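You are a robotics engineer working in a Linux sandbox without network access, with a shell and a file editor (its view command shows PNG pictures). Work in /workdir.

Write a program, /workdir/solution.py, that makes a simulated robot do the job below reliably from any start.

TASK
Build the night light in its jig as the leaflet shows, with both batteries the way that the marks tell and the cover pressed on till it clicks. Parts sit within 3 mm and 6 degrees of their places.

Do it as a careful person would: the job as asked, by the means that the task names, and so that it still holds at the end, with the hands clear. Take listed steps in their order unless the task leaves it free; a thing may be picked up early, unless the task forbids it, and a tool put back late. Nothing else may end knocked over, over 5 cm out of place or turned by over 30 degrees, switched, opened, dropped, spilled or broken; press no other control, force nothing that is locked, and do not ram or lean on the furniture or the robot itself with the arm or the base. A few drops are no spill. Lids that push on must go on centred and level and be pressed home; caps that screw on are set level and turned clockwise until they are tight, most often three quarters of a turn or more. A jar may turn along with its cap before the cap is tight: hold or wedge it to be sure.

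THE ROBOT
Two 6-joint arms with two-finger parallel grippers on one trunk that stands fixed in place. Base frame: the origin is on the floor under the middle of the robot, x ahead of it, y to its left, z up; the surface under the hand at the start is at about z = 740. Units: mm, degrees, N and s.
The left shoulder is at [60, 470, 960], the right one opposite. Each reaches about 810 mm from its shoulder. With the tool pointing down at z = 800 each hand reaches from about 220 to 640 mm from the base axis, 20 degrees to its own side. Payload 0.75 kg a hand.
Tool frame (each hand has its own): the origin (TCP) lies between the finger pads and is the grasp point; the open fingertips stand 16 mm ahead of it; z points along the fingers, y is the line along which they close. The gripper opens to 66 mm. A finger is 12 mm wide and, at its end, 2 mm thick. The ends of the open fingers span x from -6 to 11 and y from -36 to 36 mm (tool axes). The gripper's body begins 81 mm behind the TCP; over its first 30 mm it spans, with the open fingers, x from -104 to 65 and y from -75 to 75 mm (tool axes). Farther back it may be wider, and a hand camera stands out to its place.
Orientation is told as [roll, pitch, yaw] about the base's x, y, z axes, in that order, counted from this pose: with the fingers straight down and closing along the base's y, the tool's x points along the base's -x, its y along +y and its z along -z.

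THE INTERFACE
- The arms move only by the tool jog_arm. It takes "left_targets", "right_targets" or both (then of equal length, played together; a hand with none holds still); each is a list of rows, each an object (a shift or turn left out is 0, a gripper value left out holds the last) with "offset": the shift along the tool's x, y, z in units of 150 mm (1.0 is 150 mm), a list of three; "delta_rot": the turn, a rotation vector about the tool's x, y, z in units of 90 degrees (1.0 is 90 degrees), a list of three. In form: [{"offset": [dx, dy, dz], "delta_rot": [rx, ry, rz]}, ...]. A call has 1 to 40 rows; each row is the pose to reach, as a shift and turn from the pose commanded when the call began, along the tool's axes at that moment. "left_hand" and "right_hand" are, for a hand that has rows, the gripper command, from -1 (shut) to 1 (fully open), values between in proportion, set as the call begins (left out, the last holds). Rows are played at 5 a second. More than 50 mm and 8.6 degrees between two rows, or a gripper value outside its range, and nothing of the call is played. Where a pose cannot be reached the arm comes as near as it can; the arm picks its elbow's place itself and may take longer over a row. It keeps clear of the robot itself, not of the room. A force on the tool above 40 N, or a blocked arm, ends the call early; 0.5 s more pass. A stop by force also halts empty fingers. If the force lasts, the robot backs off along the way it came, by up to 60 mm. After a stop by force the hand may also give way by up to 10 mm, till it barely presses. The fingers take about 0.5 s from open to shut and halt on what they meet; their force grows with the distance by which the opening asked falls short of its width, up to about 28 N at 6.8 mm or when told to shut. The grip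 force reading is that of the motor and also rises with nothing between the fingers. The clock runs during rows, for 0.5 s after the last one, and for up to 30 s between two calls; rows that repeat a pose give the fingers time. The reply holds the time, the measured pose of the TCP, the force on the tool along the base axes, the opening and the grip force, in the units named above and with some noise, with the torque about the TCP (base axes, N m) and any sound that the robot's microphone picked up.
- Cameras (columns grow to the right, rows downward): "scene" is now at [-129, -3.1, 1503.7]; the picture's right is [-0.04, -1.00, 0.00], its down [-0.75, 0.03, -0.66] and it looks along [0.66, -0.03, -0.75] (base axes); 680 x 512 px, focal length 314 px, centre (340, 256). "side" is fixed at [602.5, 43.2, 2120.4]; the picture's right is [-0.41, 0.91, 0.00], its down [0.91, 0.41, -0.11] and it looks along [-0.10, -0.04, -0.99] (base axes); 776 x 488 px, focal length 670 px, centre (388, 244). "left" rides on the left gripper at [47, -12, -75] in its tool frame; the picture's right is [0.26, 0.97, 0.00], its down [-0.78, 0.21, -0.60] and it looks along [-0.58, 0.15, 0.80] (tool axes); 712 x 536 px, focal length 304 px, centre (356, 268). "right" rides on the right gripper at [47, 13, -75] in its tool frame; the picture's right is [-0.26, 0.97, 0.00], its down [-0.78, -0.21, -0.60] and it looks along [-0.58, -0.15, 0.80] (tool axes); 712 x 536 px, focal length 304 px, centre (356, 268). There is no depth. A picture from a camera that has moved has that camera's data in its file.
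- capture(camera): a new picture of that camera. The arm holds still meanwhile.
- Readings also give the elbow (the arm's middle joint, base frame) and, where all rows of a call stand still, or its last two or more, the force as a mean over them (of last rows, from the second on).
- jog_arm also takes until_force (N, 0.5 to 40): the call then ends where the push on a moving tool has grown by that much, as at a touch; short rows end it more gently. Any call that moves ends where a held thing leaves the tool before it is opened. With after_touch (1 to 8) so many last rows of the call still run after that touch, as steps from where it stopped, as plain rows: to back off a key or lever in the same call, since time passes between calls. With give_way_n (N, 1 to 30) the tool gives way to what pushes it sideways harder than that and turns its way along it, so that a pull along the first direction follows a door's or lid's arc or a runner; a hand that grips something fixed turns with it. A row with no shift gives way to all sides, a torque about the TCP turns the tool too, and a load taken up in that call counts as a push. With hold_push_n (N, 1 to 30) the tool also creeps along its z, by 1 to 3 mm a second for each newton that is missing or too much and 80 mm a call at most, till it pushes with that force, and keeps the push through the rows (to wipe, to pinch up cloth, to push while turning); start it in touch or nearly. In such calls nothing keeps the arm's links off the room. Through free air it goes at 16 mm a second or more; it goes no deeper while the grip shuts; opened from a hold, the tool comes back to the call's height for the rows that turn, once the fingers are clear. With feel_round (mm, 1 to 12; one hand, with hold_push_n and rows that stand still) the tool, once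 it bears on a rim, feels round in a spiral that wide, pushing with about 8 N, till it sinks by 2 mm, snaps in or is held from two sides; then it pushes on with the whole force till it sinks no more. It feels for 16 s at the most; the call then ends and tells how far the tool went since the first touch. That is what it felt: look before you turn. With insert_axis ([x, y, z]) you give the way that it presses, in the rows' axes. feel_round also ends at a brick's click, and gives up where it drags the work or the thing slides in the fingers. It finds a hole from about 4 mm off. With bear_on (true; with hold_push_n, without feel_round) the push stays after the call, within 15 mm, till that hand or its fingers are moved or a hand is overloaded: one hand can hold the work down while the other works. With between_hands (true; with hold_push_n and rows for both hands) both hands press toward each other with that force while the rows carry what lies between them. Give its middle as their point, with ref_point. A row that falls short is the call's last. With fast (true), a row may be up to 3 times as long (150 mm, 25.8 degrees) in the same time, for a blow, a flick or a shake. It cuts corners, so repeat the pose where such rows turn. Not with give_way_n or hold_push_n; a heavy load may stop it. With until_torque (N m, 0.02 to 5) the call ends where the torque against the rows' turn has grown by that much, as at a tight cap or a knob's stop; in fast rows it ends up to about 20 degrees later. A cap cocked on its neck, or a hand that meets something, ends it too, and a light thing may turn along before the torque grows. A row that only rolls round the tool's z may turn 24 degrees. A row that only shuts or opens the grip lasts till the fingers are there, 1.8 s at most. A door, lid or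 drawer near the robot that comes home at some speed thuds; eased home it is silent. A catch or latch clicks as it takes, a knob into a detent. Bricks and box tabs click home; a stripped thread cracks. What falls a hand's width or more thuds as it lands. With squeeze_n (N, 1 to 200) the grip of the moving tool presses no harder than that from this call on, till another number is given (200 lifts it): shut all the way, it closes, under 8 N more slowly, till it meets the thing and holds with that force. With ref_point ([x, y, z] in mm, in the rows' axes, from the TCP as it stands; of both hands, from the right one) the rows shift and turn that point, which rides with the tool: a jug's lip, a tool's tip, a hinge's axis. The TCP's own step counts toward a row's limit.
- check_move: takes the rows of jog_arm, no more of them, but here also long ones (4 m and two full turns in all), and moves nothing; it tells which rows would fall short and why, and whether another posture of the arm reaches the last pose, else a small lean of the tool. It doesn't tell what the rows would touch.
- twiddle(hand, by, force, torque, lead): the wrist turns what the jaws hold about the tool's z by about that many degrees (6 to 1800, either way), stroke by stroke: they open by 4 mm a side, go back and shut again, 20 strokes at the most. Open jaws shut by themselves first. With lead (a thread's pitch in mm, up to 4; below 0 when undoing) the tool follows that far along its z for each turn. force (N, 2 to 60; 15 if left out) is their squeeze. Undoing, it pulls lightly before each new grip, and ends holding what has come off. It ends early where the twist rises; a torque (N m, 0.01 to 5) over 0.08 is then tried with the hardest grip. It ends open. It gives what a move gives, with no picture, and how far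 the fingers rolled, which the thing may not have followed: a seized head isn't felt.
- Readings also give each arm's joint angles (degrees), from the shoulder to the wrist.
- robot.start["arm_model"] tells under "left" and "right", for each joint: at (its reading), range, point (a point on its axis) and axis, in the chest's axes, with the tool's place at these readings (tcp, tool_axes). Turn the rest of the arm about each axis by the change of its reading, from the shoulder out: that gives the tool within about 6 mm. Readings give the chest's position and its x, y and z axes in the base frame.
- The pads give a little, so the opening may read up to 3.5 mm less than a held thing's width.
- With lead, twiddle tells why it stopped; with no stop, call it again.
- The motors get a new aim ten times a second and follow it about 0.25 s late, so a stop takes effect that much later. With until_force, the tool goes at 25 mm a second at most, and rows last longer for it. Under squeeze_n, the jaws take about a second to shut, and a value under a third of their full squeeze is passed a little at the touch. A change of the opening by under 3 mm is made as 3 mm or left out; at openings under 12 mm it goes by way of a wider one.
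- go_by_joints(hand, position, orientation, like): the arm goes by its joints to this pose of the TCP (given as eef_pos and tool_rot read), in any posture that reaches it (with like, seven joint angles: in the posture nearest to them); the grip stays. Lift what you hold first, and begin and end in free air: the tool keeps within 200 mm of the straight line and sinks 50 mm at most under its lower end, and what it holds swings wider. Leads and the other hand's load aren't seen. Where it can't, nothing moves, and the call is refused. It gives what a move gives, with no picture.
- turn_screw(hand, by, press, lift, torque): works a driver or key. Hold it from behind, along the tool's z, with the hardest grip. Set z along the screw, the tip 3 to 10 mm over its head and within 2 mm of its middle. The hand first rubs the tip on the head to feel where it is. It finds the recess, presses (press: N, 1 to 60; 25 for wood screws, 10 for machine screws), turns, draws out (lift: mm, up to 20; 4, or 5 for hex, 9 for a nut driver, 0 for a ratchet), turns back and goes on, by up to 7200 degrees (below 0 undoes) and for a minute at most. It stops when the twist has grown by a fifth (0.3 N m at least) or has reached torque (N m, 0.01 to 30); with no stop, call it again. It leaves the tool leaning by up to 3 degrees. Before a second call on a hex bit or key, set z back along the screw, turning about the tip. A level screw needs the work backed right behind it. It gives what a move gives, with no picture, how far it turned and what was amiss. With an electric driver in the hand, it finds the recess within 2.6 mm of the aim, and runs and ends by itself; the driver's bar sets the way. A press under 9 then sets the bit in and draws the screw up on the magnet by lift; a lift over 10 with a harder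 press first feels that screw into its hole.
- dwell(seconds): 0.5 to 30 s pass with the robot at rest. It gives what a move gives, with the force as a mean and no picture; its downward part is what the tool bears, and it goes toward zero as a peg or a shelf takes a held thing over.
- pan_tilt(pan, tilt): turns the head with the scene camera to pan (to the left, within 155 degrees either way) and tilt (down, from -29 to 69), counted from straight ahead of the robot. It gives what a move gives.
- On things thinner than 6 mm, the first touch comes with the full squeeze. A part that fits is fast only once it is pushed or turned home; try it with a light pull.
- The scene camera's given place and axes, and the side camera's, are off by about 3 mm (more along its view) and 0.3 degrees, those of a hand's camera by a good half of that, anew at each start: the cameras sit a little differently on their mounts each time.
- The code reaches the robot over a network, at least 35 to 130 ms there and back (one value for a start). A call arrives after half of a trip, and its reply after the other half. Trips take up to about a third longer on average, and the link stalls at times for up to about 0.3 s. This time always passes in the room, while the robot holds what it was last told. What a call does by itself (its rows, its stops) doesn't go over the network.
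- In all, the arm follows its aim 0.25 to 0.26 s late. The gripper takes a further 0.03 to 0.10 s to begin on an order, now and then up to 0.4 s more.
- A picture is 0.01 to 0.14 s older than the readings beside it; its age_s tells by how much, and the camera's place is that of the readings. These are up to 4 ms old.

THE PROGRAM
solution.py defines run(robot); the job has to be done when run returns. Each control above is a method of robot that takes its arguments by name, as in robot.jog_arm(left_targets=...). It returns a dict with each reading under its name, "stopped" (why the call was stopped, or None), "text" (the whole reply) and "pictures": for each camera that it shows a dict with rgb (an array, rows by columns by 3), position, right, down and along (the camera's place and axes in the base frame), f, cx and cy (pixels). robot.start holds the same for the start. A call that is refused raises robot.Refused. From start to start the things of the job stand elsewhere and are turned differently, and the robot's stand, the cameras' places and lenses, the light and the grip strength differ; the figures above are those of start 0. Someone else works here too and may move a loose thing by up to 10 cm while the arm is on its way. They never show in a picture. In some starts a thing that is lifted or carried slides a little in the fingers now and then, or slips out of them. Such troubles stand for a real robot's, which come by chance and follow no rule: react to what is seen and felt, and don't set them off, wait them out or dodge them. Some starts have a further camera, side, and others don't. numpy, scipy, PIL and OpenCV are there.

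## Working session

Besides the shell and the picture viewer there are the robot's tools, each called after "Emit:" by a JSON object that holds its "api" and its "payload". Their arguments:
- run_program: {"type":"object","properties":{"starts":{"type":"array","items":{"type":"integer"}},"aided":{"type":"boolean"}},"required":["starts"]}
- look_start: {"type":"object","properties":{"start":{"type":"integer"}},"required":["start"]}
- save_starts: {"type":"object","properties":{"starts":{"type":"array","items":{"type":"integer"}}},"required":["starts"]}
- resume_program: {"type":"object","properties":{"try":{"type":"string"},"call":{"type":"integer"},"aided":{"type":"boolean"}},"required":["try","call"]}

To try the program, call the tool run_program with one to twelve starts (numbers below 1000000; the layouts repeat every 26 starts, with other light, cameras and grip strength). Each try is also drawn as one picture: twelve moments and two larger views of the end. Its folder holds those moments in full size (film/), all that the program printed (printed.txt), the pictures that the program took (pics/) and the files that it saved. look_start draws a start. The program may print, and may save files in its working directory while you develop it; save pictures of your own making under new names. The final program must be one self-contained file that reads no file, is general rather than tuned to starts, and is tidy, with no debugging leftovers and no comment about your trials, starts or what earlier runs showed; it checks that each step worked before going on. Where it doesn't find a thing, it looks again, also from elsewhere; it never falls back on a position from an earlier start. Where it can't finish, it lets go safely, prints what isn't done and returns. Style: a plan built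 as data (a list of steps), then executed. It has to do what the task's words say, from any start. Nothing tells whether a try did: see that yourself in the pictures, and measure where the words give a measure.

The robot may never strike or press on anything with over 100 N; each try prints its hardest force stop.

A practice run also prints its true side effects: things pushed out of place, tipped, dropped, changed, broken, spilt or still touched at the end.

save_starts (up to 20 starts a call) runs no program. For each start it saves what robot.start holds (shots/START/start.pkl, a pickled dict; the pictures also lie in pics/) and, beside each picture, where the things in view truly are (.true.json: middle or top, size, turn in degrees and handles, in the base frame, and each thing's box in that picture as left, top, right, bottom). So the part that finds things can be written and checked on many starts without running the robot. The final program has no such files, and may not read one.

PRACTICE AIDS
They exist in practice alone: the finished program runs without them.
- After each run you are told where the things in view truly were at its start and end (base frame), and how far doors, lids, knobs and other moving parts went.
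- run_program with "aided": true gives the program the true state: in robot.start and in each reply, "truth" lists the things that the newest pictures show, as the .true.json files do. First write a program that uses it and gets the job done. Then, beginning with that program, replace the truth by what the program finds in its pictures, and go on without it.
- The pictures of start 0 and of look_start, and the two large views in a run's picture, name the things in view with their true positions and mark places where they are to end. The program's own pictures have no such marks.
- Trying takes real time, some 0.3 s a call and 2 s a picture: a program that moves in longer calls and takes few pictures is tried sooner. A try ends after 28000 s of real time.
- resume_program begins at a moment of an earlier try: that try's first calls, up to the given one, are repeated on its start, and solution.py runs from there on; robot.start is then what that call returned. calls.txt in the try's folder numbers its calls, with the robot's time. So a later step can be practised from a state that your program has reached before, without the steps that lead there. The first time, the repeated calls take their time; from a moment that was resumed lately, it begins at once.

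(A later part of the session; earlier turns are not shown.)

```bash
cd /workdir && cat src/i_builder.py; cat dev.py; cat sh.sh; cat build.py
```

```text
# ---------------------------------------------------------------- the job

SEATS = {**{name: ("jig", placed(bay, 0, 25)) for name, bay in zip(BATTERIES, BAYS)},
         "light bar": ("jig", placed(0, 0, 33)), "cover": ("jig", placed(0, 0, 13.8)),
         **{name: ("cover", placed(0, y, 42.4 - TAB_DEPTH)) for name, y in zip(PANES, (-12, 0, 12))}}
IN_SEAT = spread(0.5, 0.5, 0.3, 0.3, 0.2, 0.3)
LOOSE_PARTS = ("cover", "light bar") + BATTERIES
HEAD_POSES = ((0, 49), (18, 42), (-18, 42))
JIG_VIEWS = (((0.5, -0.6, -1), 260), ((0.7, -0.2, -0.9), 200), ((0.2, -0.5, -1), 170))
SCAN_SPOTS = ((400, 120), (400, 340), (640, 340), (640, 120))
FEELERS = [(0, 0)] * 3 + [(0, 0.6), (0, -0.6), (0.8, 0), (-0.8, 0), (0, 1.1), (0, -1.1), (0, 0)]
ROUNDS = 12


class Builder:
    """The actions of the plan. Each does what is next for its aim, and returns True once it has checked that."""

    def __init__(self, robot):
        self.arms = Arms(robot)
        self.kinds, self.belief = make_kinds(), Belief(self.arms)
        self.eyes = Eyes(self.arms, self.belief, self.kinds)
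        self.planner = Planner(self.eyes)
        self.hands = Hands(self.planner)
        self.seats, self.reds = dict(SEATS), np.zeros(len(BAYS))
        self.carry, self.last_side, self.clicked, self.pressed = None, "left", set(), set()

    def carry_out(self, action, *details):
        """Repeats an action till it has worked; gives what went wrong last if it never does."""
        reason = "it would not stay in place"
        for _ in range(ROUNDS):
            try:
                self.steady()
                if action(self, *details):
                    return None
            except Trouble as trouble:
                reason = str(trouble)
        return reason

    def steady(self):
        """Takes up the arms again after a stop, and notices a part that has left the fingers."""
        for side in SIDES:
            if self.arms[side].aim is None:
                self.arms.relax(side)
        self.eyes.update()
        if self.carry and not self.gripped(self.carry):
            name = self.carry.name
            self.release(None)
            self.belief.loosen(name, loose_doubt(name))

    # -------------------------------- getting ready

    def make_way(self):
        for side in sorted(SIDES, key=lambda side: -SIDES[side] * self.belief.pose(side)[1, 3]):
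            self.arms.go(side, PARKED)
        return all(np.abs(self.arms[side].joints - PARKED).max() < 8 for side in SIDES)

    def survey(self, names):
        """Looks for things with the head camera, from several sides if need be."""
        for pan, tilt in HEAD_POSES:
            if missing := [name for name in names if name not in self.belief.local]:
                self.arms.call("pan_tilt", pan=pan, tilt=tilt)
                self.eyes.survey(missing)

    def take_stock(self):
        self.survey(FIXTURES + ("leaflet",) + LOOSE_PARTS)
        if any(name not in self.belief.local for name in FIXTURES):
            raise Trouble("the jig, the tray or the rack is not in sight")
        found = [name for name in BATTERIES if name in self.belief.local]
        for name, pose in zip(found, sorted(map(self.belief.pose, found), key=lambda pose: -pose[1, 3])):
            self.belief.put(name, pose, loose_doubt(name))
        return True

    def study_jig(self, side):
        """Learns an arm's errors from pictures of its own fingers and of the jig, and reads the marks in the bays."""
        for gap in (44, 66):
            self.hands.grip(side, gap)
            self.eyes.track(self.eyes.capture(side), side, f"{side} hand")
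        sightings = 0
        for towards, distance in JIG_VIEWS:
            if sightings < 2 or np.abs(self.reds).min() < 0.15:
                self.hands.watch(side, apply(self.belief.pose("jig"), 18 * Z), towards * np.array([1, SIDES[side], 1]), distance)
                if self.eyes.look(side, "jig"):
                    sightings += 1
                    self.reds += [self.eyes.redness(side, bay + MARK_REACH) - self.eyes.redness(side, bay - MARK_REACH)
                                  for bay in BAYS]
        self.hands.park(side)
        if sightings < 2 or np.abs(self.reds).min() < 0.15:
            raise Trouble("the jig and its marks could not be made out")
        for name, red in zip(BATTERIES, self.reds):
            self.seats[name] = "jig", SEATS[name][1] @ swing(2, 0 if red > 0 else 180)
        return True

    # -------------------------------- finding a part

    def look_down(self, point, distance):
        """Takes the nearer hand's camera over a point; gives that hand."""
        side = "left" if point[1] > 0 else "right"
        outward = unit((point - SHOULDER * [1, SIDES[side], 1]) * [1, 1, 0])
        self.hands.watch(side, point, 0.3 * outward - Z, distance)
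        return side

    def inspect(self, name):
        """Looks at a part from close by, and checks that its loose neighbours still lie where they did."""
        if name not in self.belief.local:
            return False
        side = self.look_down(self.belief.pose(name)[:3, 3], 180)
        seen = self.eyes.look(side, name)
        for other in LOOSE_PARTS:
            if other != name and other in self.belief.local and self.belief.parent[other] is None:
                pose = self.belief.pose(other)
                if self.eyes.track(self.eyes.view, side, other) is False and not self.eyes.search(side, other):
                    self.belief.put(other, pose, loose_doubt(other))
        return seen or name in LOOSE_PARTS and self.eyes.search(side, name) and self.eyes.look(side, name)

    def locate(self, name):
        """Finds a part: where it was last seen, else with the head camera, else with the hands' cameras all over the table."""
        if self.belief.parent.get(name) == self.seats[name][0] and name in self.belief.local and self.look_both(name):
            return
        if self.inspect(name):
            return
        if name in LOOSE_PARTS:
            self.eyes.forget(name)
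            self.withdraw()
            self.survey((name,))
            if self.inspect(name):
                return
            for sign, (x, y) in product(SIDES.values(), SCAN_SPOTS):
                side = self.look_down(np.array([x, sign * y, TABLE_TOP]), 300)
                self.eyes.look(side)
                if self.eyes.search(side, name) and self.inspect(name):
                    return
        raise Trouble(f"the {name} is nowhere to be seen")

    def look_both(self, name):
        """Tracks a part and what it sits on, first with the watching hand; tells whether either camera saw it."""
        return any([self.eyes.look(side, self.seats[name][0], name) for side in (OTHER[self.last_side], self.last_side)])

    def target(self, name):
        base, place = self.seats[name]
        return self.belief.pose(base) @ place

    def misfit(self, name, goal):
        """How far the worse end of a part lies over a pose, and how far beside it."""
        ends = np.outer((-1, 1), self.kinds[name].hull[-1].corners[:, 0].max() * X)
        here, there = apply(self.belief.pose(name), ends), apply(goal, ends)
        offsets = min([here - there, here - there[::-1]][:1 + self.kinds[name].two_ended], key=np.linalg.norm)
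        return offsets[:, 2].max(), np.linalg.norm(offsets[:, :2], axis=1).max()

    # -------------------------------- handling a part

    def gripped(self, carry):
        return carry.width - min(5, 0.7 * carry.width) < self.arms[carry.side].gap < carry.width + 4

    def line_up(self, side, node, goal, rises, look):
        """Comes down toward a goal in stages, and looks before each."""
        for rise in rises:
            look()
            self.hands.come(side, node, raised(goal(), rise))
            self.hands.trim(side, node, raised(goal(), rise), 0.7)

    def reach(self, side, name, grip, gap, rises):
        """Brings the fingers down to a pose on a part that lies still."""
        hand, planned = f"{side} hand", self.belief.pose(name)

        def goal():
            return self.belief.pose(name) @ grip

        def look():
            if self.eyes.look(side, name) is False or max(apart(planned, self.belief.pose(name))) > 8:
                self.hands.rise(side, 25)
                raise Trouble(f"the {name} is not where it was")

        self.last_side = side
        self.hands.grip(side, gap)
        self.hands.travel(side, self.hands.posture_for(side, hand, raised(goal(), self.kinds[name].headroom)))
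        self.line_up(side, hand, goal, rises, look)
        self.hands.come(side, hand, raised(goal(), 0.5), rises[-1] - 1)
        self.hands.sink(side, hand, goal(), 6)

    def pick(self, carry):
        name, side, headroom = carry.name, carry.side, self.kinds[carry.name].headroom
        self.reach(side, name, carry.stance @ carry.grip, carry.opening, (headroom - 9, headroom - 9, 6))
        self.hands.grip(side, 0)
        if not self.gripped(carry):
            self.hands.grip(side, carry.opening)
            self.hands.rise(side, headroom)
            self.belief.loosen(name, loose_doubt(name))
            raise Trouble(f"the fingers missed the {name}")
        self.carry = carry
        self.clicked.discard(name)
        self.pressed.discard(name)
        self.eyes.take_hold(side, name, carry.grip[:3, 1])
        self.hands.rise(side, headroom)

    def release(self, parent):
        """Opens the fingers and draws them off; the part is then taken to rest on the parent."""
        carry = self.carry
        self.hands.grip(carry.side, release_gap(carry.width))
        self.belief.hang(carry.name, parent, LET_GO)
        self.carry = None
        self.hands.rise(carry.side, self.kinds[carry.name].headroom)

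    def bring(self, target):
        """Carries the part in the hand over a target; gives the stance in which it is to be put there."""
        name, side = self.carry.name, self.carry.side
        put = self.planner.put(self.carry, target)
        if not put:
            self.carry.rest = None if name in PANES else self.planner.nearest_rest(self.carry)
            raise Trouble(f"the {name} can't be put down as it is held")
        self.hands.travel(side, self.hands.posture_for(side, name, raised(target @ put[1], self.kinds[name].headroom)))
        self.belief.loosen(name, pad_doubt(self.belief.local[name], SLID) / 4)
        return put[1]

    def lay_down(self):
        name, side, rest = self.carry.name, self.carry.side, self.carry.rest
        goal = rest @ self.bring(rest)
        self.line_up(side, name, lambda: goal, (12,), lambda: self.eyes.look(side, name))
        self.hands.come(side, name, raised(goal, 2))
        self.hands.sink(side, name, raised(goal, -6), 6)
        self.release(None)

    def insert(self):
        """Sets the part in the hand lightly on its seat, again and again till the guides have it, and lets it go."""
        name, side = self.carry.name, self.carry.side
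        kind, stance, clicks = self.kinds[name], self.bring(self.target(name)), self.arms.clicks

        def goal():
            return self.target(name) @ stance

        def look():
            if not self.look_both(name):
                raise Trouble(f"the {name} can't be seen in the hand")

        avoid = [shape for rise in (0, kind.headroom) for shape in
                 self.planner.arm_as_obstacle(side, self.hands.posture_for(side, name, raised(goal(), rise)))]
        self.hands.watch(OTHER[side], goal()[:3, 3] + kind.entry * Z, np.array([0.35, SIDES[side], -0.75]), 200, avoid)
        self.line_up(side, name, goal, (kind.headroom - 9, kind.entry + 7), look)
        look()
        for x, y in FEELERS:
            aim = goal() @ frame((x, y, 0))
            self.hands.come(side, name, raised(aim, kind.entry - 3))
            self.hands.sink(side, name, aim, 7)
            self.hands.trim(side, name, raised(aim, self.hands.height(name, aim)), 0.4)
            self.belief.loosen(f"{side} hand", HAND_PLAY)
            self.belief.loosen(name, pad_doubt(self.belief.local[name], PINCHED) / 2)
            look()
            if self.misfit(name, goal())[0] < kind.caught:
                break
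        else:
            self.hands.rise(side, kind.headroom)
            self.carry.rest = None if name in PANES else self.planner.nearest_rest(self.carry)
            raise Trouble(f"the {name} does not go into its seat")
        if kind.forces and (self.arms.clicks > clicks or self.arms.push_till_click(side, kind.forces[0])):
            self.clicked.add(name)
        self.release(self.seats[name][0])

    def press(self, name):
        """Presses a part home with the fingertips."""
        self.pressed.add(name)
        if touch := self.planner.touch(name, self.last_side):
            side, grip, gap = touch
            clicks = self.arms.clicks
            self.reach(side, name, grip, gap, (16, 8))
            if self.arms.clicks > clicks or self.arms.push_till_click(side, self.kinds[name].forces[1]):
                self.clicked.add(name)
            self.hands.rise(side, self.kinds[name].headroom)
            self.belief.loosen(name, 4 * LET_GO)

    def choose_carry(self, name):
        """The next carry for a part, or for another one that lies in its way."""
        if carry := self.planner.first_carry(name, self.target(name)):
            return carry
        for other in LOOSE_PARTS:
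            if other in self.belief.local and other not in (name, *self.eyes.fixed) and self.planner.in_the_way(name, other):
                self.locate(other)
                if carry := self.planner.relay(other, self.target(other)):
                    return carry
        raise Trouble(f"neither hand can take the {name} to its seat")

    def seat(self, name):
        kind = self.kinds[name]
        if not self.carry:
            self.locate(name)
            over, beside = self.misfit(name, self.target(name))
            if kind.forces and over < kind.caught and beside < 3.5 and name not in self.clicked | self.pressed:
                self.press(name)
                return False
            if over < (1 if kind.forces and name not in self.clicked else 2) and beside < 2.5:
                base, place = self.seats[name]
                self.belief.put(name, place, IN_SLOT if name in PANES else IN_SEAT, base)
                self.eyes.fixed.add(name)
                return True
            self.pick(self.choose_carry(name))
        if self.carry.rest is None:
            self.insert()
        else:
            self.lay_down()
        return False

    def withdraw(self):
        for side in (OTHER[self.last_side], self.last_side):
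            self.hands.park(side)
        return True


PLAN = [("move the arms out of the head camera's view", Builder.make_way),
        ("find the things on the table", Builder.take_stock),
        ("study the jig with the left hand", Builder.study_jig, "left"),
        ("study the jig with the right hand", Builder.study_jig, "right"),
        *[(f"fit the {name}", Builder.seat, name) for name in SEATS],
        ("take the hands clear", Builder.withdraw)]


def run(robot):
    builder = Builder(robot)
    for index, (_, action, *details) in enumerate(PLAN):
        if reason := builder.carry_out(action, *details):
            print(f"Stopped because {reason}. Not done: " + "; ".join(step[0] for step in PLAN[index:]))
            return
    print("The night light is built.")
import pickle,time,copy,traceback,os
np.set_printoptions(precision=1,suppress=True,linewidth=220)
G=dict(n=0,looks=[],truth=None,calls=[],b=None,pic=0,fits=[])
class Spy:
    def __init__(s,r): s.r=r;s.start=r.start;s.Refused=r.Refused
    def __getattr__(s,k):
        f=getattr(s.r,k)
        def g(**kw):
            o=f(**kw);G['n']+=1
            if o.get('truth'): G['truth']=o['truth']
            if k=='capture': G['picture']=o['pictures'][kw['camera']];G['pic']+=1
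            else: G['calls'].append((G['n'],k,{a:b for a,b in kw.items() if 'targets' not in a},{a:b for a,b in o.items() if a!='pictures'}));G['reply']=o
            if o.get('stopped') or o.get('heard') or 'short' in o['text'] or DEV.get('text'):
                print('   !#%d'%G['n'],k,kw.get('hold_push_n',''),' '.join(l for l in o['text'].split('\n') if not l.startswith(('left','right','t:','chest','head')))[:300])
            return o
        return g
def snap(b):
    return dict(belief=copy.deepcopy(b.belief),arms=copy.deepcopy(b.arms.arms),whites=dict(b.eyes.whites),mounts=dict(b.eyes.mounts),
                eyes=copy.deepcopy({k:v for k,v in b.eyes.__dict__.items() if k not in('arms','kinds','belief','view')}),
                extra=copy.deepcopy({k:(v.__dict__ if isinstance(v,Carry) else v) for k,v in b.__dict__.items() if k not in('arms','kinds','belief','eyes','planner','hands')}),step=G.get('step'))
def true_of(name,pose):
    best=None
    for t in G['truth'] or []:
        if t['name'].split()[-1]==name.split()[-1] and ('pane' not in name or t['name']==name) or (name=='jig' and 'chassis' in t['name']):
            c=apply(pose,[0,0,{'cover':21.2,'light bar':3.5,'meadow pane':30,'mountain pane':49,'sun pane':68,'jig':24}.get(name,0)]);d=c-t['centre']
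            if best is None or np.linalg.norm(d)<np.linalg.norm(best[0]): best=d,(heading(pose)-t['yaw']+90)%180-90
    return '' if best is None else 'vs truth %s %.1f'%(np.round(best[0],1),best[1])
def wrap(cls,name,after=None,before=None):
    if not hasattr(cls,name): return
    f=getattr(cls,name)
    def g(self,*a,**k):
        x=before(self,*a,**k) if before else None
        r=f(self,*a,**k)
        if after: after(self,r,x,*a,**k)
        return r
    g.__name__=name
    setattr(cls,name,g)
def on_capture(s,view,x,side):
    G['looks'].append(dict(n=G['n'],side=side,pic=G['picture'],before=snap(G['b']),truth=G['truth'],tracked=[]))
    print(' look %d (#%d) %s'%(len(G['looks'])-1,G['n'],side))
def pre_track(s,view,side,name,*a): G['fits']=[];return s.belief.relative(side+' camera',name)
def on_track(s,r,x,view,side,name,*a,**k):
    G['looks'][-1]['after']=snap(G['b'])
    if r is None: return
    G['looks'][-1]['tracked'].append(name)
    if name in s.fixed and r and len(G['fits'])==1 and not DEV.get('all'): return
    print('    %s%d %s %s %s moved %s'%('~' if r and len(G['fits'])==1 else '?',len(G['looks'])-1,name,r,' / '.join('%.2f of %.0f s%.1f'%(f.share,f.expected,f.surprise) for f in G['fits']),np.round(to_twist(inv(x)@s.belief.relative(side+' camera',name)),1)),true_of(name,s.belief.pose(name)) if name in s.kinds else '')
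def on_survey(s,r,x,names,*a):
    G['looks'].append(dict(n=G['n'],side='scene',pic=G['picture'],before=x,after=snap(G['b']),truth=G['truth'],tracked=list(names)))
    print(' survey %d (#%d)'%(len(G['looks'])-1,G['n']),'; '.join('%s %s'%(n[:6],'%.0f %.0f %.0f'%(*s.belief.pose(n)[:2,3],heading(s.belief.pose(n))) if n in s.belief.local else 'MISSING') for n in names))
wrap(Eyes,'capture',on_capture)
wrap(Eyes,'fit',lambda s,r,*a,**k:G['fits'].append(r))
wrap(Eyes,'track',on_track,pre_track)
wrap(Eyes,'survey',on_survey,lambda *a:snap(G['b']))
wrap(Eyes,'search',lambda s,r,x,side,name,*a:print('   search',len(G['looks'])-1,name,r,s.belief.pose(name)[:3,3] if r else ''))
wrap(Eyes,'whiter_end',lambda s,r,x,view,side,name:print('    ~whiter %.2f'%r) if r>0.1 else print('    ?whiter %.2f look %d'%(r,len(G['looks'])-1)))
wrap(Eyes,'take_hold',lambda s,r,x,side,name,*a:print('   gap',s.arms[side].gap,'F',G['reply'][side+'_finger_force'],'off plan',to_twist(s.belief.local[name]@G['b'].carry.grip)))
wrap(Hands,'trim',lambda s,r,x,side,node,goal,share:print('   %s'%('peck' if share<0.5 else '~trim'),to_twist(inv(goal)@s.belief.pose(node))))
wrap(Hands,'travel',lambda s,r,x,side,posture,*a:print('   ~travel #%d'%G['n'],side,np.round(s.belief.pose(side)[:3,3]),'q',np.round(posture)))
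def on_misfit(s,r,x,name,goal):
    P=s.belief.pose(name);d=to_twist(inv(goal)@P)
    if abs(d[5])>90: d=to_twist(inv(goal)@P@swing(2,180))
    if r[1]<30: print('   misfit %d over %.1f beside %.1f'%(len(G['looks'])-1,*r),d,true_of(name,P))
wrap(Builder,'misfit',on_misfit)
def tell(c):
    if c is None: return 'NONE'
    g=c.grip;tip=apply(g,[3,0,16])
    return '%s %s w%.0f/%.0f cost %.1f along %.0f z %.0f lean %.0f cam %s roll %.0f %s'%(c.name,c.side,c.width,c.opening,c.cost,tip[0],tip[2],np.degrees(np.arctan2(g[0,2]+g[1,2],-g[2,2])),'up' if g[2,0]>=0 else 'down',np.degrees(np.arcsin(c.stance[2,1])),'' if c.rest is None else 'REST %s %.0f'%(c.rest[:2,3],heading(c.rest)))
wrap(Builder,'choose_carry',lambda s,r,x,name,*a:print('   plan',tell(r),'(%.0f s)'%(time.time()-x)),lambda *a:time.time())
wrap(Arms,'push_till_click',lambda s,r,x,side,forces:print('   pushed',forces,r,'moved',tool_at(side,s[side].joints)[:3,3]-x),lambda s,side,*a:tool_at(side,s[side].joints)[:3,3])
for _n in ('pick','insert','lay_down','release','press','locate'):
    wrap(Builder,_n,None,lambda s,*a,_n=_n,**k:print(' -',_n,'#%d'%G['n']))
def on_step(s,action,*details):
    G['step']=[p[1:] for p in PLAN].index((action,*details));print('==',G['step'],action.__name__,*details,'#%d'%G['n'])
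wrap(Builder,'carry_out',None,on_step)
_init=Builder.__init__
def init(s,robot): G['b']=s;_init(s,robot)
Builder.__init__=init
_Trouble_init=Trouble.__init__
def trouble(s,*a): print('   TROUBLE #%d'%G['n'],*a);_Trouble_init(s,*a)
Trouble.__init__=trouble
if DEV.get('until'): del PLAN[DEV['until']:]
if DEV.get('skip'): PLAN[:]=[p for i,p in enumerate(PLAN) if i not in DEV['skip']]
if DEV.get('rounds'): ROUNDS=DEV['rounds']
if DEV.get('patch'): exec(open('/workdir/exp.py').read(),globals());globals()[DEV['patch']]()
_run=run
def resumed(robot):
    global Builder
    name,index=DEV['resume']
    l=pickle.load(open('/workdir/runs/%s/log.pkl'%name,'rb'))['looks'][index];st=l.get('after') or l['before']
    G['n']=l['n'];read=Arm.read;Arm.read=lambda s,r:setattr(s,'joints',PARKED)
    b=Builder(robot);Arm.read=read
    for s,d in st['arms'].items(): b.arms[s].__dict__.update(d)
    b.belief.__dict__=st['belief'];b.eyes.__dict__.update(st['eyes']);b.__dict__.update(st['extra'])
    if b.carry: b.carry=Carry(**b.carry)
    print('resumed at call',G['n'])
    if DEV.get('exp'):
        exec(open('/workdir/exp.py').read(),globals());globals()[DEV['exp']](b)
    else:
        del PLAN[:DEV.get('step',st['step'])];Builder=lambda r:b;_run(robot)
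def run(robot):
    import builtins
    global print
    out=open('dev.txt','w',buffering=1)
    def print(*a):
        builtins.print(*a,file=out)
        if str(a[0]).startswith(('Stopped','The night','Traceback','calls')): builtins.print(str(a[0])[-300:],*a[1:])
    t0=time.time()
    try: (resumed if 'resume' in DEV else _run)(Spy(robot))
    except Exception: print(traceback.format_exc())
    finally:
        b=G['b']
        print('calls',G['n'],'pictures',G['pic'],'real %.0f cpu %.0f'%(time.time()-t0,time.process_time()))
        for l in G['looks']:
            l['pic']=dict(l['pic']);l['pic']['rgb']=cv2.imencode('.png',l['pic']['rgb'])[1]
            for k in('before','after'):
                if k in l: l[k]=dict(l[k],belief=l[k]['belief'].__dict__,arms={a:v.__dict__ for a,v in l[k]['arms'].items()})
        pickle.dump({k:G.get(k) for k in('looks','calls')},open('log.pkl','wb'))
#!/bin/bash
grep -v -e '^ look' -e '^ *~' -e '^$' runs/$1/dev.txt | sed 's/  */ /g; s/\[ /[/g' | cut -c1-${2:-200}
import sys,glob
s=''.join(open(f).read() for f in sorted(glob.glob('/workdir/src/*.py')))
open('/workdir/core.py','w').write(s)
if len(sys.argv)>1:
    if sys.argv[1]!='final': s+='\n\nDEV=dict(%s)\n'%','.join(sys.argv[2:])+open('/workdir/dev.py').read()
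    open('/workdir/solution.py','w').write(s)
```

```bash
cd /workdir && ./sh.sh 018_start26 220
```

```text
== 0 make_way #0
== 1 take_stock #4
 survey 0 (#6) jig 532 -4 -90; tray 539 252 -89; rack 548 -250 -88; leafle 768 -21 -82; cover 609 250 92; light 541 256 91; first 446 5 -3; second 454 69 -15
== 2 study_jig left #6
== 3 study_jig right #15
== 4 seat first battery #24
 - locate #24
 ?whiter -0.29 look 9
 plan first battery left w14/25 cost 4.3 along 1 z -2 lean 12 cam up roll 6 (0 s)
 - pick #26
 gap 12.6 F 33.5 off plan [1.8 -0. 1.1 -0. 0.7 -0. ]
 - insert #38
 peck [1.3 0.5 -0.1 0.1 -0.4 0.3]
 misfit 20 over 2.5 beside 1.0 [0.4 1.2 2.2 0.1 -0.2 0.4] vs truth [1.5 -2.5 1.2] 0.2
 !#57 jog_arm 11 heard: snap
 pushed (6, 11) True moved [-0.4 -0.9 -4.5]
 - release #58
 - locate #60
 misfit 22 over -0.3 beside 0.8 [0.3 0.7 -0.6 12.4 -0.7 0.3] vs truth [1.4 -3.3 0.8] 0.1
== 5 seat second battery #62
 - locate #62
 plan second battery left w14/25 cost 3.6 along 3 z 0 lean 42 cam up roll 0 (0 s)
 - pick #65
 ?24 second battery True 0.69 of 57 s0.5 / 0.87 of 52 s0.4 moved [-0.1 -0. -0.4 0. 0.1 -0.2] vs truth [1.5 -2.5 -0.1] -0.6
 ?25 second battery True 0.66 of 58 s0.6 / 0.72 of 56 s0.2 moved [0.1 0.1 -0. 0. -0. -0. ] vs truth [1.6 -2.5 -0.1] -0.6
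 ?26 second battery True 0.67 of 58 s0.2 / 0.73 of 55 s0.3 moved [0. 0. -0. 0. -0. 0.] vs truth [1.7 -2.4 -0. ] -0.6
 gap 12.6 F 33.2 off plan [0.9 -0. -0.9 -0. 0.3 -0. ]
 - insert #77
 ?whiter 0.00 look 27
 ?whiter 0.00 look 29
 ?whiter 0.00 look 31
 peck [1.3 1. -0.2 0.2 -0.6 -0.2]
 ?whiter 0.00 look 33
 ?whiter 0.08 look 34
 misfit 34 over 2.8 beside 1.6 [-0.3 2. 2.4 0.1 -0.1 -0.2] vs truth [2.2 -1.5 1.8] -0.3
 pushed (6, 11) False moved [-0.6 -1. -0. ]
 - release #97
 - locate #99
 ?36 second battery True 0.69 of 70 s1.0 / 0.82 of 74 s0.6 moved [-0.3 -0.4 -2.8 0.1 -1.5 0.2] vs truth [1.1 -3.1 -0.3] 0.1
 misfit 36 over 3.2 beside 1.0 [0.5 0.4 2.1 12.5 -2.6 -0.6] vs truth [1.1 -3.1 -0.3] 0.1
 - press #101
 ?whiter 0.00 look 37
 ?whiter 0.00 look 38
 !#111 jog_arm 8 heard: snap
 pushed (8, 14, 22, 30) True moved [1.8 -1.7 -4.7]
 - locate #113
 ?whiter 0.00 look 40
 misfit 40 over -0.6 beside 0.7 [-0. 0.5 -1.1 12.3 -1.1 -0.3] vs truth [1.2 -1.6 0.4] 0.5
== 6 seat light bar #115
 - locate #115
 plan light bar left w36/42 cost 6.2 along 54 z 4 lean -30 cam up roll -3 (1 s)
 - pick #118
 gap 35.0 F 32.8 off plan [-0.1 -0. 0.6 -0. -0. -0. ]
 - insert #129
 peck [0.6 0.7 -0. 0.2 -0.2 0. ]
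 misfit 52 over 0.2 beside 1.9 [1.9 0. 0. 0.4 0.1 0.1] vs truth [1.4 -2.4 -1.3] 0.1
 - release #143
 - locate #145
 misfit 54 over -0.3 beside 1.9 [-1.9 -0.1 -0.5 0. -0.2 0. ] vs truth [1.2 -2.4 -1.8] 0.0
== 7 seat cover #147
 - locate #147
 ?55 cover True 0.79 of 558 s5.2 / 1.00 of 557 s0.6 moved [1.1 -4. -1.4 -0.6 0.4 0.2] vs truth [3.2 -2.4 -2.9] 0.4
 plan cover left w56/66 cost 1.1 along 13 z 23 lean -42 cam up roll 0 (0 s)
 - pick #150
 gap 55.4 F 32.7 off plan [0. 0. -0.5 0. 0.1 -0. ]
 - insert #160
 peck [-0. -0.8 0. -0.1 0.1 0.1]
 misfit 66 over 0.3 beside 2.4 [1.6 -1.5 0.1 0. 0.1 0.2] vs truth [1.9 -1.4 -2.5] 0.2
 !#177 jog_arm 24 heard: snap
 pushed (10, 17, 24, 30) True moved [-1.6 -5.1 -7.3]
 - release #178
 - locate #180
 ?67 cover True 0.95 of 325 s4.5 / 0.95 of 325 s1.4 moved [3.8 -0.5 5.4 1.1 -3.3 -0.3] vs truth [1.5 -2.4 -2.4] 0.1
 misfit 68 over -1.1 beside 0.9 [0.1 0.9 -1.4 0.4 -0.2 0. ] vs truth [1.1 -3.1 -2. ] -0.0
== 8 seat meadow pane #182
 - locate #182
 plan meadow pane right w3/20 cost 1.1 along 8 z 30 lean -36 cam up roll 0 (0 s)
 - pick #184
 ?70 meadow pane True 0.40 of 155 s0.3 / 0.63 of 98 s0.2 moved [-0.3 0.7 -0.2 0.7 0.2 0.1] vs truth [0.9 -2.8 -1.5] 0.0
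 ?71 meadow pane True 0.45 of 147 s0.2 / 0.85 of 127 s0.2 moved [-0.3 -0.1 -0.4 0. 0.9 -0.1] vs truth [0.8 -3. -1.9] -0.1
 ?72 meadow pane True 0.58 of 115 s0.5 / 0.60 of 111 s0.1 moved [-0.1 0.1 0.1 -0.1 0.4 -0.1] vs truth [0.9 -3.1 -1.9] -0.2
 gap 1.8 F 32.7 off plan [0.3 0. 0.3 0. -0. 0. ]
 - insert #195
 ?74 jig False 0.52 of 44 s0.2 / 0.51 of 45 s0.1 moved [0. 0. 0. 0. 0. 0.] vs truth [0.4 -2.9 -0.8] -0.1
 ?76 jig True 0.63 of 67 s0.4 / 0.63 of 67 s0.2 moved [-0.1 0.1 0.1 0. 0. -0. ] vs truth [0.2 -2.9 -0.9] -0.1
 ?78 jig True 0.69 of 80 s0.5 / 0.68 of 81 s0.2 moved [-0.2 0. 0.1 0. 0.1 -0. ] vs truth [0.1 -2.9 -0.9] -0.1
 peck [0.1 -0.2 -0. -0.1 0. -0. ]
 ?80 jig True 0.67 of 88 s0.2 / 0.68 of 89 s0.2 moved [-0.1 0. 0. 0. 0. -0. ] vs truth [1.1 -2.9 -0.9] -0.1
 misfit 80 over -0.7 beside 0.3 [0.2 -0.2 -0.8 -0.1 -0. 0.1] vs truth [1.5 -3.6 -2.8] -0.1
 - release #211
 - locate #213
 misfit 82 over -0.1 beside 0.4 [-0.1 0.3 -0.5 0.5 -0.5 0.1] vs truth [1.6 -3.1 -2.7] -0.0
== 9 seat mountain pane #215
 - locate #215
 plan mountain pane right w3/20 cost 1.5 along -3 z 70 lean -48 cam up roll 0 (0 s)
 - pick #218
 ?84 mountain pane True 0.43 of 125 s0.8 / 0.89 of 58 s0.2 moved [-0.2 1. -0.7 0.4 0.1 -0.1] vs truth [0.7 -3. -2.4] -0.2
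 gap 1.9 F 33.0 off plan [-0.1 0. -0.5 0. -0.1 0. ]
 - insert #230
 ?88 jig True 0.57 of 25 s0.2 / 0.57 of 25 s0.1 moved [-0.1 -0.1 0. -0. 0. 0. ] vs truth [1.1 -2.8 -1. ] -0.1
 ?88 cover True 0.67 of 25 s0.4 / 0.67 of 25 s0.2 moved [0.1 -0.1 -0. 0. -0. -0. ] vs truth [1.2 -3.5 -1.5] -0.1
 ?90 cover True 0.69 of 29 s0.4 / 0.70 of 29 s0.2 moved [0.1 -0.1 -0. 0. -0. -0. ] vs truth [1.2 -3.5 -1.5] -0.1
 peck [-0.9 2.2 0. 0.4 0.6 -0.2]
 misfit 94 over 11.6 beside 2.0 [-0.2 1.6 11.6 0.1 0.1 -0.4] vs truth [1.1 -3.3 -2.8] -0.5
 peck [0.7 -1.2 -0. -0.3 0.1 -0. ]
 ?95 mountain pane True 0.57 of 57 s0.6 / 0.56 of 60 s0.5 moved [-0.2 0.2 -0. 0.3 0.1 -0.1] vs truth [1.5 -3.1 -2.9] -0.2
 misfit 96 over -0.2 beside 1.2 [0.7 -1. -0.4 0. -0.1 -0.1] vs truth [1.5 -3. -2.8] -0.2
 - release #249
 - locate #251
 ?97 mountain pane True 0.65 of 68 s0.4 / 0.76 of 93 s0.3 moved [-1.8 0.1 0.5 0.2 -0.1 0.3] vs truth [2. -1.6 -3.2] 0.1
 ?98 mountain pane False 0.42 of 60 s0.7 / 0.56 of 90 s0.6 moved [0. 0. 0. 0. 0. 0.] vs truth [1.9 -1.6 -3.2] 0.1
 misfit 98 over -0.4 beside 0.5 [-0.4 -0.1 -0.8 0.4 -0.5 0.2] vs truth [1.9 -1.6 -3.2] 0.1
== 10 seat sun pane #253
 - locate #253
 plan sun pane right w3/20 cost 1.7 along 17 z 96 lean -48 cam up roll 0 (0 s)
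 - pick #256
 gap 1.9 F 32.8 off plan [1.6 -0. -2.1 -0. -0.2 -0. ]
 - insert #268
 ?104 jig True 0.65 of 21 s0.2 / 0.67 of 22 s0.2 moved [-0.1 -0.1 0.1 -0. 0. 0. ] vs truth [0.9 -2.8 -1.1] -0.1
 ?104 cover True 0.66 of 26 s0.5 / 0.70 of 21 s0.2 moved [-0. -0.2 0. -0. 0. 0. ] vs truth [1. -3.5 -1.7] -0.1
 ?106 jig False 0.52 of 63 s0.1 / 0.54 of 63 s0.3 moved [0. 0. 0. 0. 0. 0.] vs truth [0.9 -2.8 -1.1] -0.1
 ?108 cover False 0.53 of 56 s0.1 / 0.47 of 45 s1.0 moved [0. 0. 0. 0. 0. 0.] vs truth [0.9 -3.5 -1.7] -0.1
 peck [-1.8 -0.1 0. 0.2 0.1 0.1]
 ?110 jig True 0.68 of 48 s0.4 / 0.68 of 48 s0.1 moved [0. -0.3 0.1 -0.1 0. 0. ] vs truth [0.9 -2.8 -1.1] -0.1
 misfit 110 over 0.6 beside 1.9 [-1.9 -0.4 0.6 0.1 0. 0.1] vs truth [0.9 -2.6 -2. ] 0.1
 - release #285
 - locate #287
 ?112 sun pane True 0.60 of 75 s2.7 / 0.56 of 64 s0.6 moved [0.4 -1.5 0.3 0.4 1.4 -1.5] vs truth [-0.4 -2.1 -1.6] -1.2
 misfit 112 over 0.9 beside 3.7 [-2.8 -1.5 -0. 0.3 1.2 -1.2] vs truth [-0.4 -2.1 -1.6] -1.2
 plan sun pane right w3/20 cost 1.8 along 17 z 96 lean -48 cam up roll 0 (0 s)
 - pick #289
 ?113 sun pane False 0.26 of 95 s0.8 / 0.54 of 61 s1.1 moved [0. 0. 0. 0. 0. 0.] vs truth [-0.4 -2.1 -1.7] -1.2
 TROUBLE #293 the sun pane is not where it was
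 - locate #293
 ?115 cover True 0.68 of 100 s0.8 / 0.61 of 112 s0.2 moved [-0.1 -0.1 0. 0. 0. 0. ] vs truth [0.9 -3.5 -1.7] -0.1
 ?115 sun pane False 0.22 of 72 s0.8 / 0.59 of 43 s1.1 moved [0. 0. 0. 0. 0. 0.] vs truth [-0.1 -2. -1.7] -1.2
 misfit 115 over 1.0 beside 4.0 [-3. -1.6 -0.1 -0.1 1.3 -1.2] vs truth [-0.1 -2. -1.7] -1.2
 plan sun pane right w3/20 cost 1.8 along 17 z 96 lean -48 cam up roll 0 (0 s)
 - pick #295
 ?116 sun pane False 0.33 of 87 s0.8 / 0.57 of 64 s1.1 moved [0. 0. 0. 0. 0. 0.] vs truth [-0.1 -2. -1.7] -1.2
 TROUBLE #298 the sun pane is not where it was
 - locate #298
 ?118 cover True 0.67 of 102 s0.9 / 0.60 of 114 s0.2 moved [-0.1 -0.1 0. 0. 0. 0. ] vs truth [0.9 -3.5 -1.7] -0.1
 ?118 sun pane True 0.23 of 72 s0.5 / 0.62 of 46 s1.2 moved [7.6 0.5 -1.5 1.5 1.9 -1.8] vs truth [-1.6 -11.6 -3.5] -3.1
 misfit 118 over 0.8 beside 5.6 [4.3 -1.4 -1.8 1.3 3.3 -3. ] vs truth [-1.6 -11.6 -3.5] -3.1
 plan sun pane right w3/20 cost 1.7 along 17 z 96 lean -48 cam up roll 0 (0 s)
 - pick #300
 ?119 sun pane True 0.52 of 69 s1.2 / 0.82 of 65 s1.1 moved [-5.5 1.2 2.8 -1. -2.2 3.2] vs truth [1.1 -3.8 -0.3] 0.1
 ?120 sun pane True 0.50 of 76 s0.7 / 0.70 of 115 s0.8 moved [4. 0.7 -0.2 1.2 2.4 -0.4] vs truth [0.4 -10.6 -0.7] -0.4
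 ?121 sun pane True 0.60 of 90 s1.5 / 0.54 of 84 s0.8 moved [0. -0.2 0.3 0.3 0.2 -0.1] vs truth [-0. -10.9 -0.5] -0.4
 gap 1.9 F 33.2 off plan [-0.8 0. -0.5 0. -0.1 0. ]
 - insert #310
 ?124 sun pane True 0.69 of 64 s0.4 / 0.99 of 69 s1.5 moved [-14. -0.5 -1.6 -0.3 5.6 -0.2] vs truth [1.7 -2.3 -2.2] -1.2
 ?125 cover True 0.65 of 42 s0.3 / 0.56 of 31 s0.2 moved [0.1 -0. -0. -0. -0. 0. ] vs truth [1.9 -3.5 -1.8] -0.1
 ?127 jig True 0.69 of 56 s0.1 / 0.71 of 56 s0.1 moved [0. 0. 0. 0. 0. -0.] vs truth [2. -2.7 -1.1] -0.1
 ?127 cover True 0.50 of 64 s0.8 / 0.82 of 38 s0.3 moved [-0.2 -0.7 -0.6 -0.1 -0.1 -0. ] vs truth [1.9 -3.5 -1.8] -0.1
 peck [-1.7 1.2 0. 0. 0.3 -0.2]
 ?129 jig True 0.64 of 53 s0.3 / 0.64 of 53 s0.1 moved [-0.1 0.1 0.1 0. 0.1 -0. ] vs truth [1. -2.7 -1.1] -0.1
 misfit 129 over 9.3 beside 0.5 [-0.4 -0.2 8.7 -0.5 -0.7 -0.1] vs truth [1.9 -2. -2. ] -0.2
 peck [-1.9 -0.1 0. 0.3 0.2 0.2]
 ?131 jig True 0.67 of 52 s0.3 / 0.67 of 52 s0.2 moved [0. -0.2 0.2 -0. -0. 0. ] vs truth [1. -2.7 -1.1] -0.1
 ?131 cover True 0.68 of 68 s0.5 / 0.83 of 56 s0.3 moved [-0.4 -0.3 -0.6 -0. -0. -0. ] vs truth [0.9 -3.5 -1.8] -0.1
 misfit 131 over 8.5 beside 1.8 [-1.7 -0.6 8.4 0.1 0.1 -0.2] vs truth [1.7 -2.8 -1.3] -0.2
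 peck [-2. -0.4 0. 0.4 0.3 0.3]
 ?133 jig True 0.67 of 51 s0.7 / 0.66 of 52 s0.3 moved [0.1 0.6 0. 0.2 0. -0. ] vs truth [1. -2.7 -1.1] -0.1
 misfit 133 over 8.3 beside 1.8 [-1.6 0.1 8. 0.6 -0.3 0.8] vs truth [1.8 -2.4 -1.6] -0.3
 peck [-0.9 -1.1 -0. -0. -0.1 0.1]
 ?135 jig True 0.64 of 52 s0.4 / 0.64 of 52 s0.1 moved [0.2 -0.2 0. -0. -0.1 0. ] vs truth [1. -2.7 -1.1] -0.1
 ?135 cover True 0.52 of 76 s0.5 / 0.86 of 42 s0.3 moved [-0.5 -0.3 -0.5 0. -0. 0.1] vs truth [0.9 -3.5 -1.8] -0.1
 misfit 135 over 8.3 beside 0.8 [-0.3 -0.7 8.1 -0. -0.2 -0.2] vs truth [1.7 -2.8 -1.6] -0.2
 peck [-1.5 0.8 0. -0.1 0.3 -0.2]
 ?137 jig True 0.67 of 51 s0.4 / 0.69 of 50 s0.2 moved [0.4 0.2 0.3 0. -0.1 -0. ] vs truth [1. -2.7 -1.1] -0.1
 misfit 137 over 7.7 beside 2.3 [-2.2 -0.7 7.2 -0.4 0.7 -0.1] vs truth [1.1 -2.9 -1.5] -0.2
 peck [-0.4 1.5 0. 0.1 0.4 -0.3]
 ?138 cover True 0.67 of 147 s0.4 / 0.68 of 141 s0.9 moved [-0. -0. -0.1 -0. 0. -0. ] vs truth [0.9 -3.5 -1.8] -0.1
 ?139 jig True 0.64 of 49 s0.1 / 0.65 of 48 s0.1 moved [-0.1 0. 0.1 0. 0. -0. ] vs truth [1. -2.7 -1.1] -0.1
 misfit 139 over 17.5 beside 1.7 [0.3 1.4 17.1 0.1 0.5 -0.3] vs truth [1.7 -3.2 -1.6] -0.4
 peck [-0.1 -2.1 -0. -0.2 -0.2 0.1]
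 ?141 jig True 0.66 of 50 s0.2 / 0.66 of 50 s0.2 moved [0.1 -0.1 0.1 -0. -0. 0. ] vs truth [1. -2.6 -1.1] -0.1
 ?141 cover True 0.67 of 70 s0.5 / 0.68 of 71 s0.2 moved [-0.1 -0. 0.1 0. -0. 0. ] vs truth [0.9 -3.4 -1.8] -0.1
 misfit 141 over 17.7 beside 2.3 [-1.1 -1.7 17.5 0.3 -0.2 0.5] vs truth [1.4 -3. -2.2] -0.6
 peck [1.2 0.1 -0. 0.1 -0.3 -0.1]
 ?142 cover True 0.67 of 131 s0.4 / 0.70 of 119 s0.4 moved [0. -0. -0.1 -0. 0. -0. ] vs truth [0.9 -3.4 -1.8] -0.1
 ?143 jig True 0.67 of 52 s0.1 / 0.67 of 52 s0.1 moved [-0. 0. 0. 0. 0. -0.] vs truth [1. -2.6 -1.1] -0.1
 misfit 143 over 11.7 beside 2.8 [2.8 0. 10.9 -0.3 -1. -0.2] vs truth [1.8 -3.9 -1.9] -0.2
 peck [-1.2 -0.2 0. 0.2 0.2 0.3]
 ?144 cover True 0.61 of 147 s1.0 / 0.60 of 134 s1.1 moved [-0. -0.1 -0.1 0. 0. -0. ] vs truth [0.9 -3.4 -1.9] -0.1
 ?145 jig True 0.60 of 93 s0.5 / 0.59 of 93 s0.2 moved [0.2 0.3 -0.1 0.1 -0. -0. ] vs truth [1. -2.6 -1.1] -0.1
 ?145 cover True 0.59 of 68 s0.5 / 0.59 of 68 s0.1 moved [-0. -0.1 0.1 0. -0. -0. ] vs truth [0.9 -3.4 -1.9] -0.1
 misfit 145 over 15.5 beside 1.8 [-1.7 -0.5 15.1 0.6 0.6 0.2] vs truth [2.1 -3.4 -1.7] 0.2
 peck [1.2 -0.8 -0. -0. 0.1 -0. ]
 ?147 jig True 0.69 of 94 s0.2 / 0.71 of 94 s0.2 moved [0.1 0. -0. 0. -0. 0. ] vs truth [1. -2.6 -1.1] -0.1
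 misfit 147 over 17.2 beside 2.3 [1.4 -1.7 17.2 -0.3 -0. 0.2] vs truth [2. -3.7 -1.5] 0.1
 TROUBLE #365 the sun pane does not go into its seat
 - insert #365
 ?149 jig True 0.65 of 41 s0.4 / 0.65 of 41 s0.1 moved [-0. -0.2 0. -0. 0. 0. ] vs truth [1. -2.6 -1.2] -0.1
 ?149 sun pane True 0.56 of 94 s0.7 / 0.81 of 92 s1.4 moved [0. 0.7 -1.5 0.6 -1. 1.1] vs truth [1.8 -0.7 -3.4] 0.1
 ?150 sun pane True 0.47 of 78 s2.8 / 0.85 of 137 s2.0 moved [8.2 -1.7 -0. -1. -3.6 -1.3] vs truth [1.4 -4.9 -3.8] -1.9
 ?151 jig True 0.65 of 85 s0.2 / 0.63 of 86 s0.2 moved [-0. 0.1 -0. 0. 0. 0. ] vs truth [1. -2.6 -1.2] -0.1
 ?151 cover True 0.66 of 59 s0.6 / 0.72 of 43 s0.2 moved [-0.1 -0.1 -0. 0. 0. 0. ] vs truth [0.9 -3.4 -1.9] -0.1
 ?151 sun pane True 0.54 of 93 s1.0 / 0.82 of 91 s1.7 moved [-1.7 1.4 0.7 1. -1.2 1.2] vs truth [1.3 -1.5 -3.4] -0.6
 ?153 jig True 0.65 of 39 s0.2 / 0.68 of 40 s0.2 moved [0.1 0. -0. -0. -0. -0. ] vs truth [1. -2.6 -1.2] -0.1
 peck [-2.9 1. 0. 0.3 0.7 -0. ]
 ?155 jig True 0.56 of 85 s0.2 / 0.56 of 85 s0.1 moved [0.1 -0.1 -0. -0. -0. 0. ] vs truth [1. -2.6 -1.2] -0.1
 ?155 sun pane True 0.64 of 84 s0.5 / 0.73 of 102 s0.5 moved [4.1 0.3 0.1 0.2 -2.3 0.1] vs truth [1.8 -3.6 -2. ] -0.0
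 misfit 155 over 3.1 beside 1.4 [1.3 0.6 1.8 0.2 -1.7 0. ] vs truth [1.8 -3.6 -2. ] -0.0
 - release #383
 - locate #385
 ?157 sun pane True 0.62 of 66 s3.0 / 0.64 of 67 s0.5 moved [-0.9 -2.6 -0.1 0.3 -0.7 -2.4] vs truth [-1.1 -1.3 -7.5] -2.8
 misfit 157 over -3.0 beside 4.9 [1.9 -2.4 -5.6 0.1 -3.2 -2.7] vs truth [-1.1 -1.3 -7.5] -2.8
 plan sun pane left w3/20 cost 2.1 along -7 z 107 lean 54 cam up roll 0 (0 s)
 - pick #387
 ?158 sun pane False 0.23 of 58 s1.8 / 0.48 of 62 s1.6 moved [0. 0. 0. 0. 0. 0.] vs truth [-1.1 -1.3 -7.5] -2.8
 TROUBLE #391 the sun pane is not where it was
 - locate #391
 ?159 sun pane True 0.55 of 64 s0.3 / 0.59 of 63 s0.4 moved [-0.1 0.1 -0.3 0.2 0. 0. ] vs truth [-1.2 -1.3 -7.9] -2.7
 ?160 cover True 0.60 of 102 s0.8 / 0.63 of 100 s0.3 moved [-0.2 0. -0.1 -0. 0. -0. ] vs truth [0.9 -3.4 -1.9] -0.1
 ?160 sun pane False 0.21 of 53 s0.8 / 0.56 of 53 s0.6 moved [0. 0. 0. 0. 0. 0.] vs truth [-1.2 -1.3 -7.9] -2.7
 misfit 160 over -3.5 beside 4.7 [1.8 -2.3 -6. 0.3 -3.2 -2.7] vs truth [-1.2 -1.3 -7.9] -2.7
 plan sun pane left w3/20 cost 2.0 along -7 z 107 lean 54 cam up roll 0 (0 s)
 - pick #393
 ?161 sun pane False 0.22 of 60 s2.0 / 0.52 of 61 s1.2 moved [0. 0. 0. 0. 0. 0.] vs truth [-1.2 -1.3 -7.9] -2.7
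 TROUBLE #396 the sun pane is not where it was
 - locate #396
 ?162 sun pane True 0.57 of 64 s0.3 / 0.61 of 62 s0.3 moved [0.1 -0. -0.3 0.1 -0.1 0. ] vs truth [-1.3 -1.2 -8.2] -2.7
 ?163 cover True 0.60 of 102 s0.6 / 0.60 of 102 s0.2 moved [-0.1 0. -0.1 -0. 0. -0. ] vs truth [0.9 -3.4 -1.9] -0.1
 ?163 sun pane False 0.21 of 53 s1.2 / 0.60 of 52 s0.4 moved [0. 0. 0. 0. 0. 0.] vs truth [-1.3 -1.2 -8.2] -2.7
 misfit 163 over -3.7 beside 4.7 [1.9 -2.2 -6.3 0.4 -3.3 -2.7] vs truth [-1.3 -1.2 -8.2] -2.7
 plan sun pane left w3/20 cost 2.0 along -7 z 107 lean 54 cam up roll 0 (0 s)
 - pick #398
 ?164 sun pane False 0.19 of 61 s1.8 / 0.52 of 61 s1.2 moved [0. 0. 0. 0. 0. 0.] vs truth [-1.3 -1.2 -8.2] -2.7
 TROUBLE #401 the sun pane is not where it was
 - locate #401
 ?165 sun pane True 0.56 of 63 s0.2 / 0.54 of 62 s0.5 moved [0. 0.1 -0.3 0. -0.1 -0. ] vs truth [-1.3 -1.2 -8.5] -2.7
 ?166 cover True 0.62 of 100 s0.6 / 0.64 of 99 s0.3 moved [-0.1 0. -0.1 -0. 0. 0. ] vs truth [0.9 -3.4 -1.9] -0.1
 ?166 sun pane False 0.19 of 53 s1.0 / 0.54 of 54 s0.4 moved [0. 0. 0. 0. 0. 0.] vs truth [-1.3 -1.2 -8.5] -2.7
 misfit 166 over -3.9 beside 4.7 [2. -2.2 -6.6 0.4 -3.4 -2.7] vs truth [-1.3 -1.2 -8.5] -2.7
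 plan sun pane left w3/20 cost 2.1 along -7 z 107 lean 54 cam up roll 0 (0 s)
 - pick #403
 ?167 sun pane False 0.23 of 59 s1.7 / 0.49 of 61 s1.6 moved [0. 0. 0. 0. 0. 0.] vs truth [-1.3 -1.2 -8.5] -2.7
 TROUBLE #406 the sun pane is not where it was
 - locate #406
 ?168 sun pane True 0.64 of 63 s0.3 / 0.57 of 60 s0.5 moved [0.2 0. -0.2 0.1 -0.1 0. ] vs truth [-1.4 -1.2 -8.7] -2.7
 ?169 cover True 0.57 of 112 s0.7 / 0.57 of 110 s0.3 moved [-0.2 0. -0.1 -0. 0. -0. ] vs truth [0.9 -3.4 -1.9] -0.1
 ?169 sun pane False 0.16 of 53 s1.7 / 0.58 of 54 s0.4 moved [0. 0. 0. 0. 0. 0.] vs truth [-1.4 -1.2 -8.7] -2.7
 misfit 169 over -4.0 beside 4.7 [2.1 -2.1 -6.8 0.5 -3.5 -2.7] vs truth [-1.4 -1.2 -8.7] -2.7
 plan sun pane right w3/20 cost 2.2 along 17 z 96 lean -48 cam up roll 2 (0 s)
 - pick #408
 ?170 sun pane True 0.76 of 100 s3.9 / 0.91 of 95 s1.0 moved [2.4 3.9 4.7 0.4 0.4 2.1] vs truth [1.9 -4. -3.9] -0.7
 ?171 sun pane True 0.58 of 65 s0.7 / 0.58 of 76 s1.1 moved [0.3 -1.2 -0. -0.5 -0.2 0.1] vs truth [1.3 -4. -3.9] -0.6
 gap 1.9 F 33.3 off plan [0.6 0. -1.3 0. -0.5 0. ]
 - insert #420
 ?175 sun pane True 0.60 of 134 s1.8 / 0.84 of 128 s1.6 moved [-21.4 0.6 4.1 0.2 11.5 0.3] vs truth [2.3 2.8 3. ] -0.6
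 ?176 jig True 0.69 of 60 s0.1 / 0.71 of 60 s0.3 moved [-0. 0. -0. 0. -0. 0.] vs truth [2. -2.6 -1.2] -0.1
 ?178 jig True 0.68 of 47 s0.2 / 0.68 of 47 s0.1 moved [-0.1 0. 0. 0. 0. -0. ] vs truth [2. -2.6 -1.2] -0.1
 peck [-3.6 2.6 0. 0.4 0.9 -0.3]
 ?179 cover True 0.69 of 148 s0.7 / 0.61 of 166 s0.4 moved [0. -0.1 -0. 0. 0. -0. ] vs truth [0.8 -3.4 -1.9] -0.1
 ?180 jig True 0.68 of 48 s0.3 / 0.68 of 48 s0.1 moved [-0.2 0.1 0.1 0. 0. -0. ] vs truth [1. -2.6 -1.2] -0.1
 misfit 180 over 12.7 beside 3.8 [-3.3 1.3 12.2 -0.2 0.6 -0.5] vs truth [1.8 -2.7 -2.6] -0.6
 peck [-0.2 1. 0. 0.1 0.2 -0.2]
 misfit 182 over 10.0 beside 1.3 [1.2 0.1 9.6 -0.2 -0.5 -0.3] vs truth [1.6 -2.9 -3.3] -0.3
 peck [-1.2 -0.9 -0. -0.3 0.1 0.1]
 ?184 jig True 0.69 of 96 s0.2 / 0.74 of 73 s0.2 moved [-0. 0.1 0.1 0. 0. 0. ] vs truth [1. -2.6 -1.2] -0.1
 misfit 184 over 0.7 beside 1.1 [-1. -0.4 0.7 0.1 0. 0. ] vs truth [1.7 -3.3 -3.1] -0.1
 - release #449
 - locate #451
 ?186 rack True 0.66 of 16 s0.0 / 0.59 of 16 s0.1 moved [0. 0. -0. 0. 0. 0.] 
 ?186 sun pane True 0.43 of 65 s1.9 / 0.65 of 55 s0.7 moved [-1.8 -4. 0.6 -0.6 -0.7 -3.1] vs truth [-1.5 -0.3 -6.5] -3.3
 misfit 186 over -3.8 beside 7.2 [-1.7 -4.5 -4.7 -0.6 -1.1 -3.2] vs truth [-1.5 -0.3 -6.5] -3.3
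 plan sun pane right w3/20 cost 2.0 along -3 z 108 lean -54 cam up roll 0 (0 s)
 - pick #453
 ?187 sun pane False 0.45 of 52 s1.4 / 0.54 of 46 s0.4 moved [0. 0. 0. 0. 0. 0.] vs truth [-1.5 -0.3 -6.5] -3.3
 TROUBLE #457 the sun pane is not where it was
 - locate #457
 ?189 cover True 0.54 of 116 s1.1 / 0.90 of 72 s1.8 moved [-0.3 -8.3 -0.4 -1.2 -0. -0.1] vs truth [0.8 -3.4 -1.9] -0.1
 ?189 sun pane True 0.31 of 99 s0.7 / 0.84 of 96 s1.4 moved [-1.8 10.1 -0.4 2.1 -0.3 1.9] vs truth [7.7 -3.6 -1.8] -0.2
 misfit 189 over 0.2 beside 7.5 [0.1 7.4 0.1 1.6 0.2 -0.1] vs truth [7.7 -3.6 -1.8] -0.2
 plan sun pane right w3/20 cost 1.8 along 17 z 96 lean -48 cam up roll 0 (0 s)
 - pick #459
 ?190 jig True 0.35 of 66 s0.2 / 0.82 of 80 s1.1 moved [0.1 4.8 0.8 0.9 0.1 0.1] vs truth [1. -2.6 -1.2] -0.1
 ?190 sun pane False 0.17 of 94 s1.8 / 0.57 of 67 s1.2 moved [0. 0. 0. 0. 0. 0.] vs truth [7.7 -3.5 -1.8] -0.2
 TROUBLE #462 the sun pane is not where it was
Stopped because the sun pane is not where it was. Not done: fit the sun pane; take the hands clear
calls 462 pictures 191 real 1236 cpu 83
```

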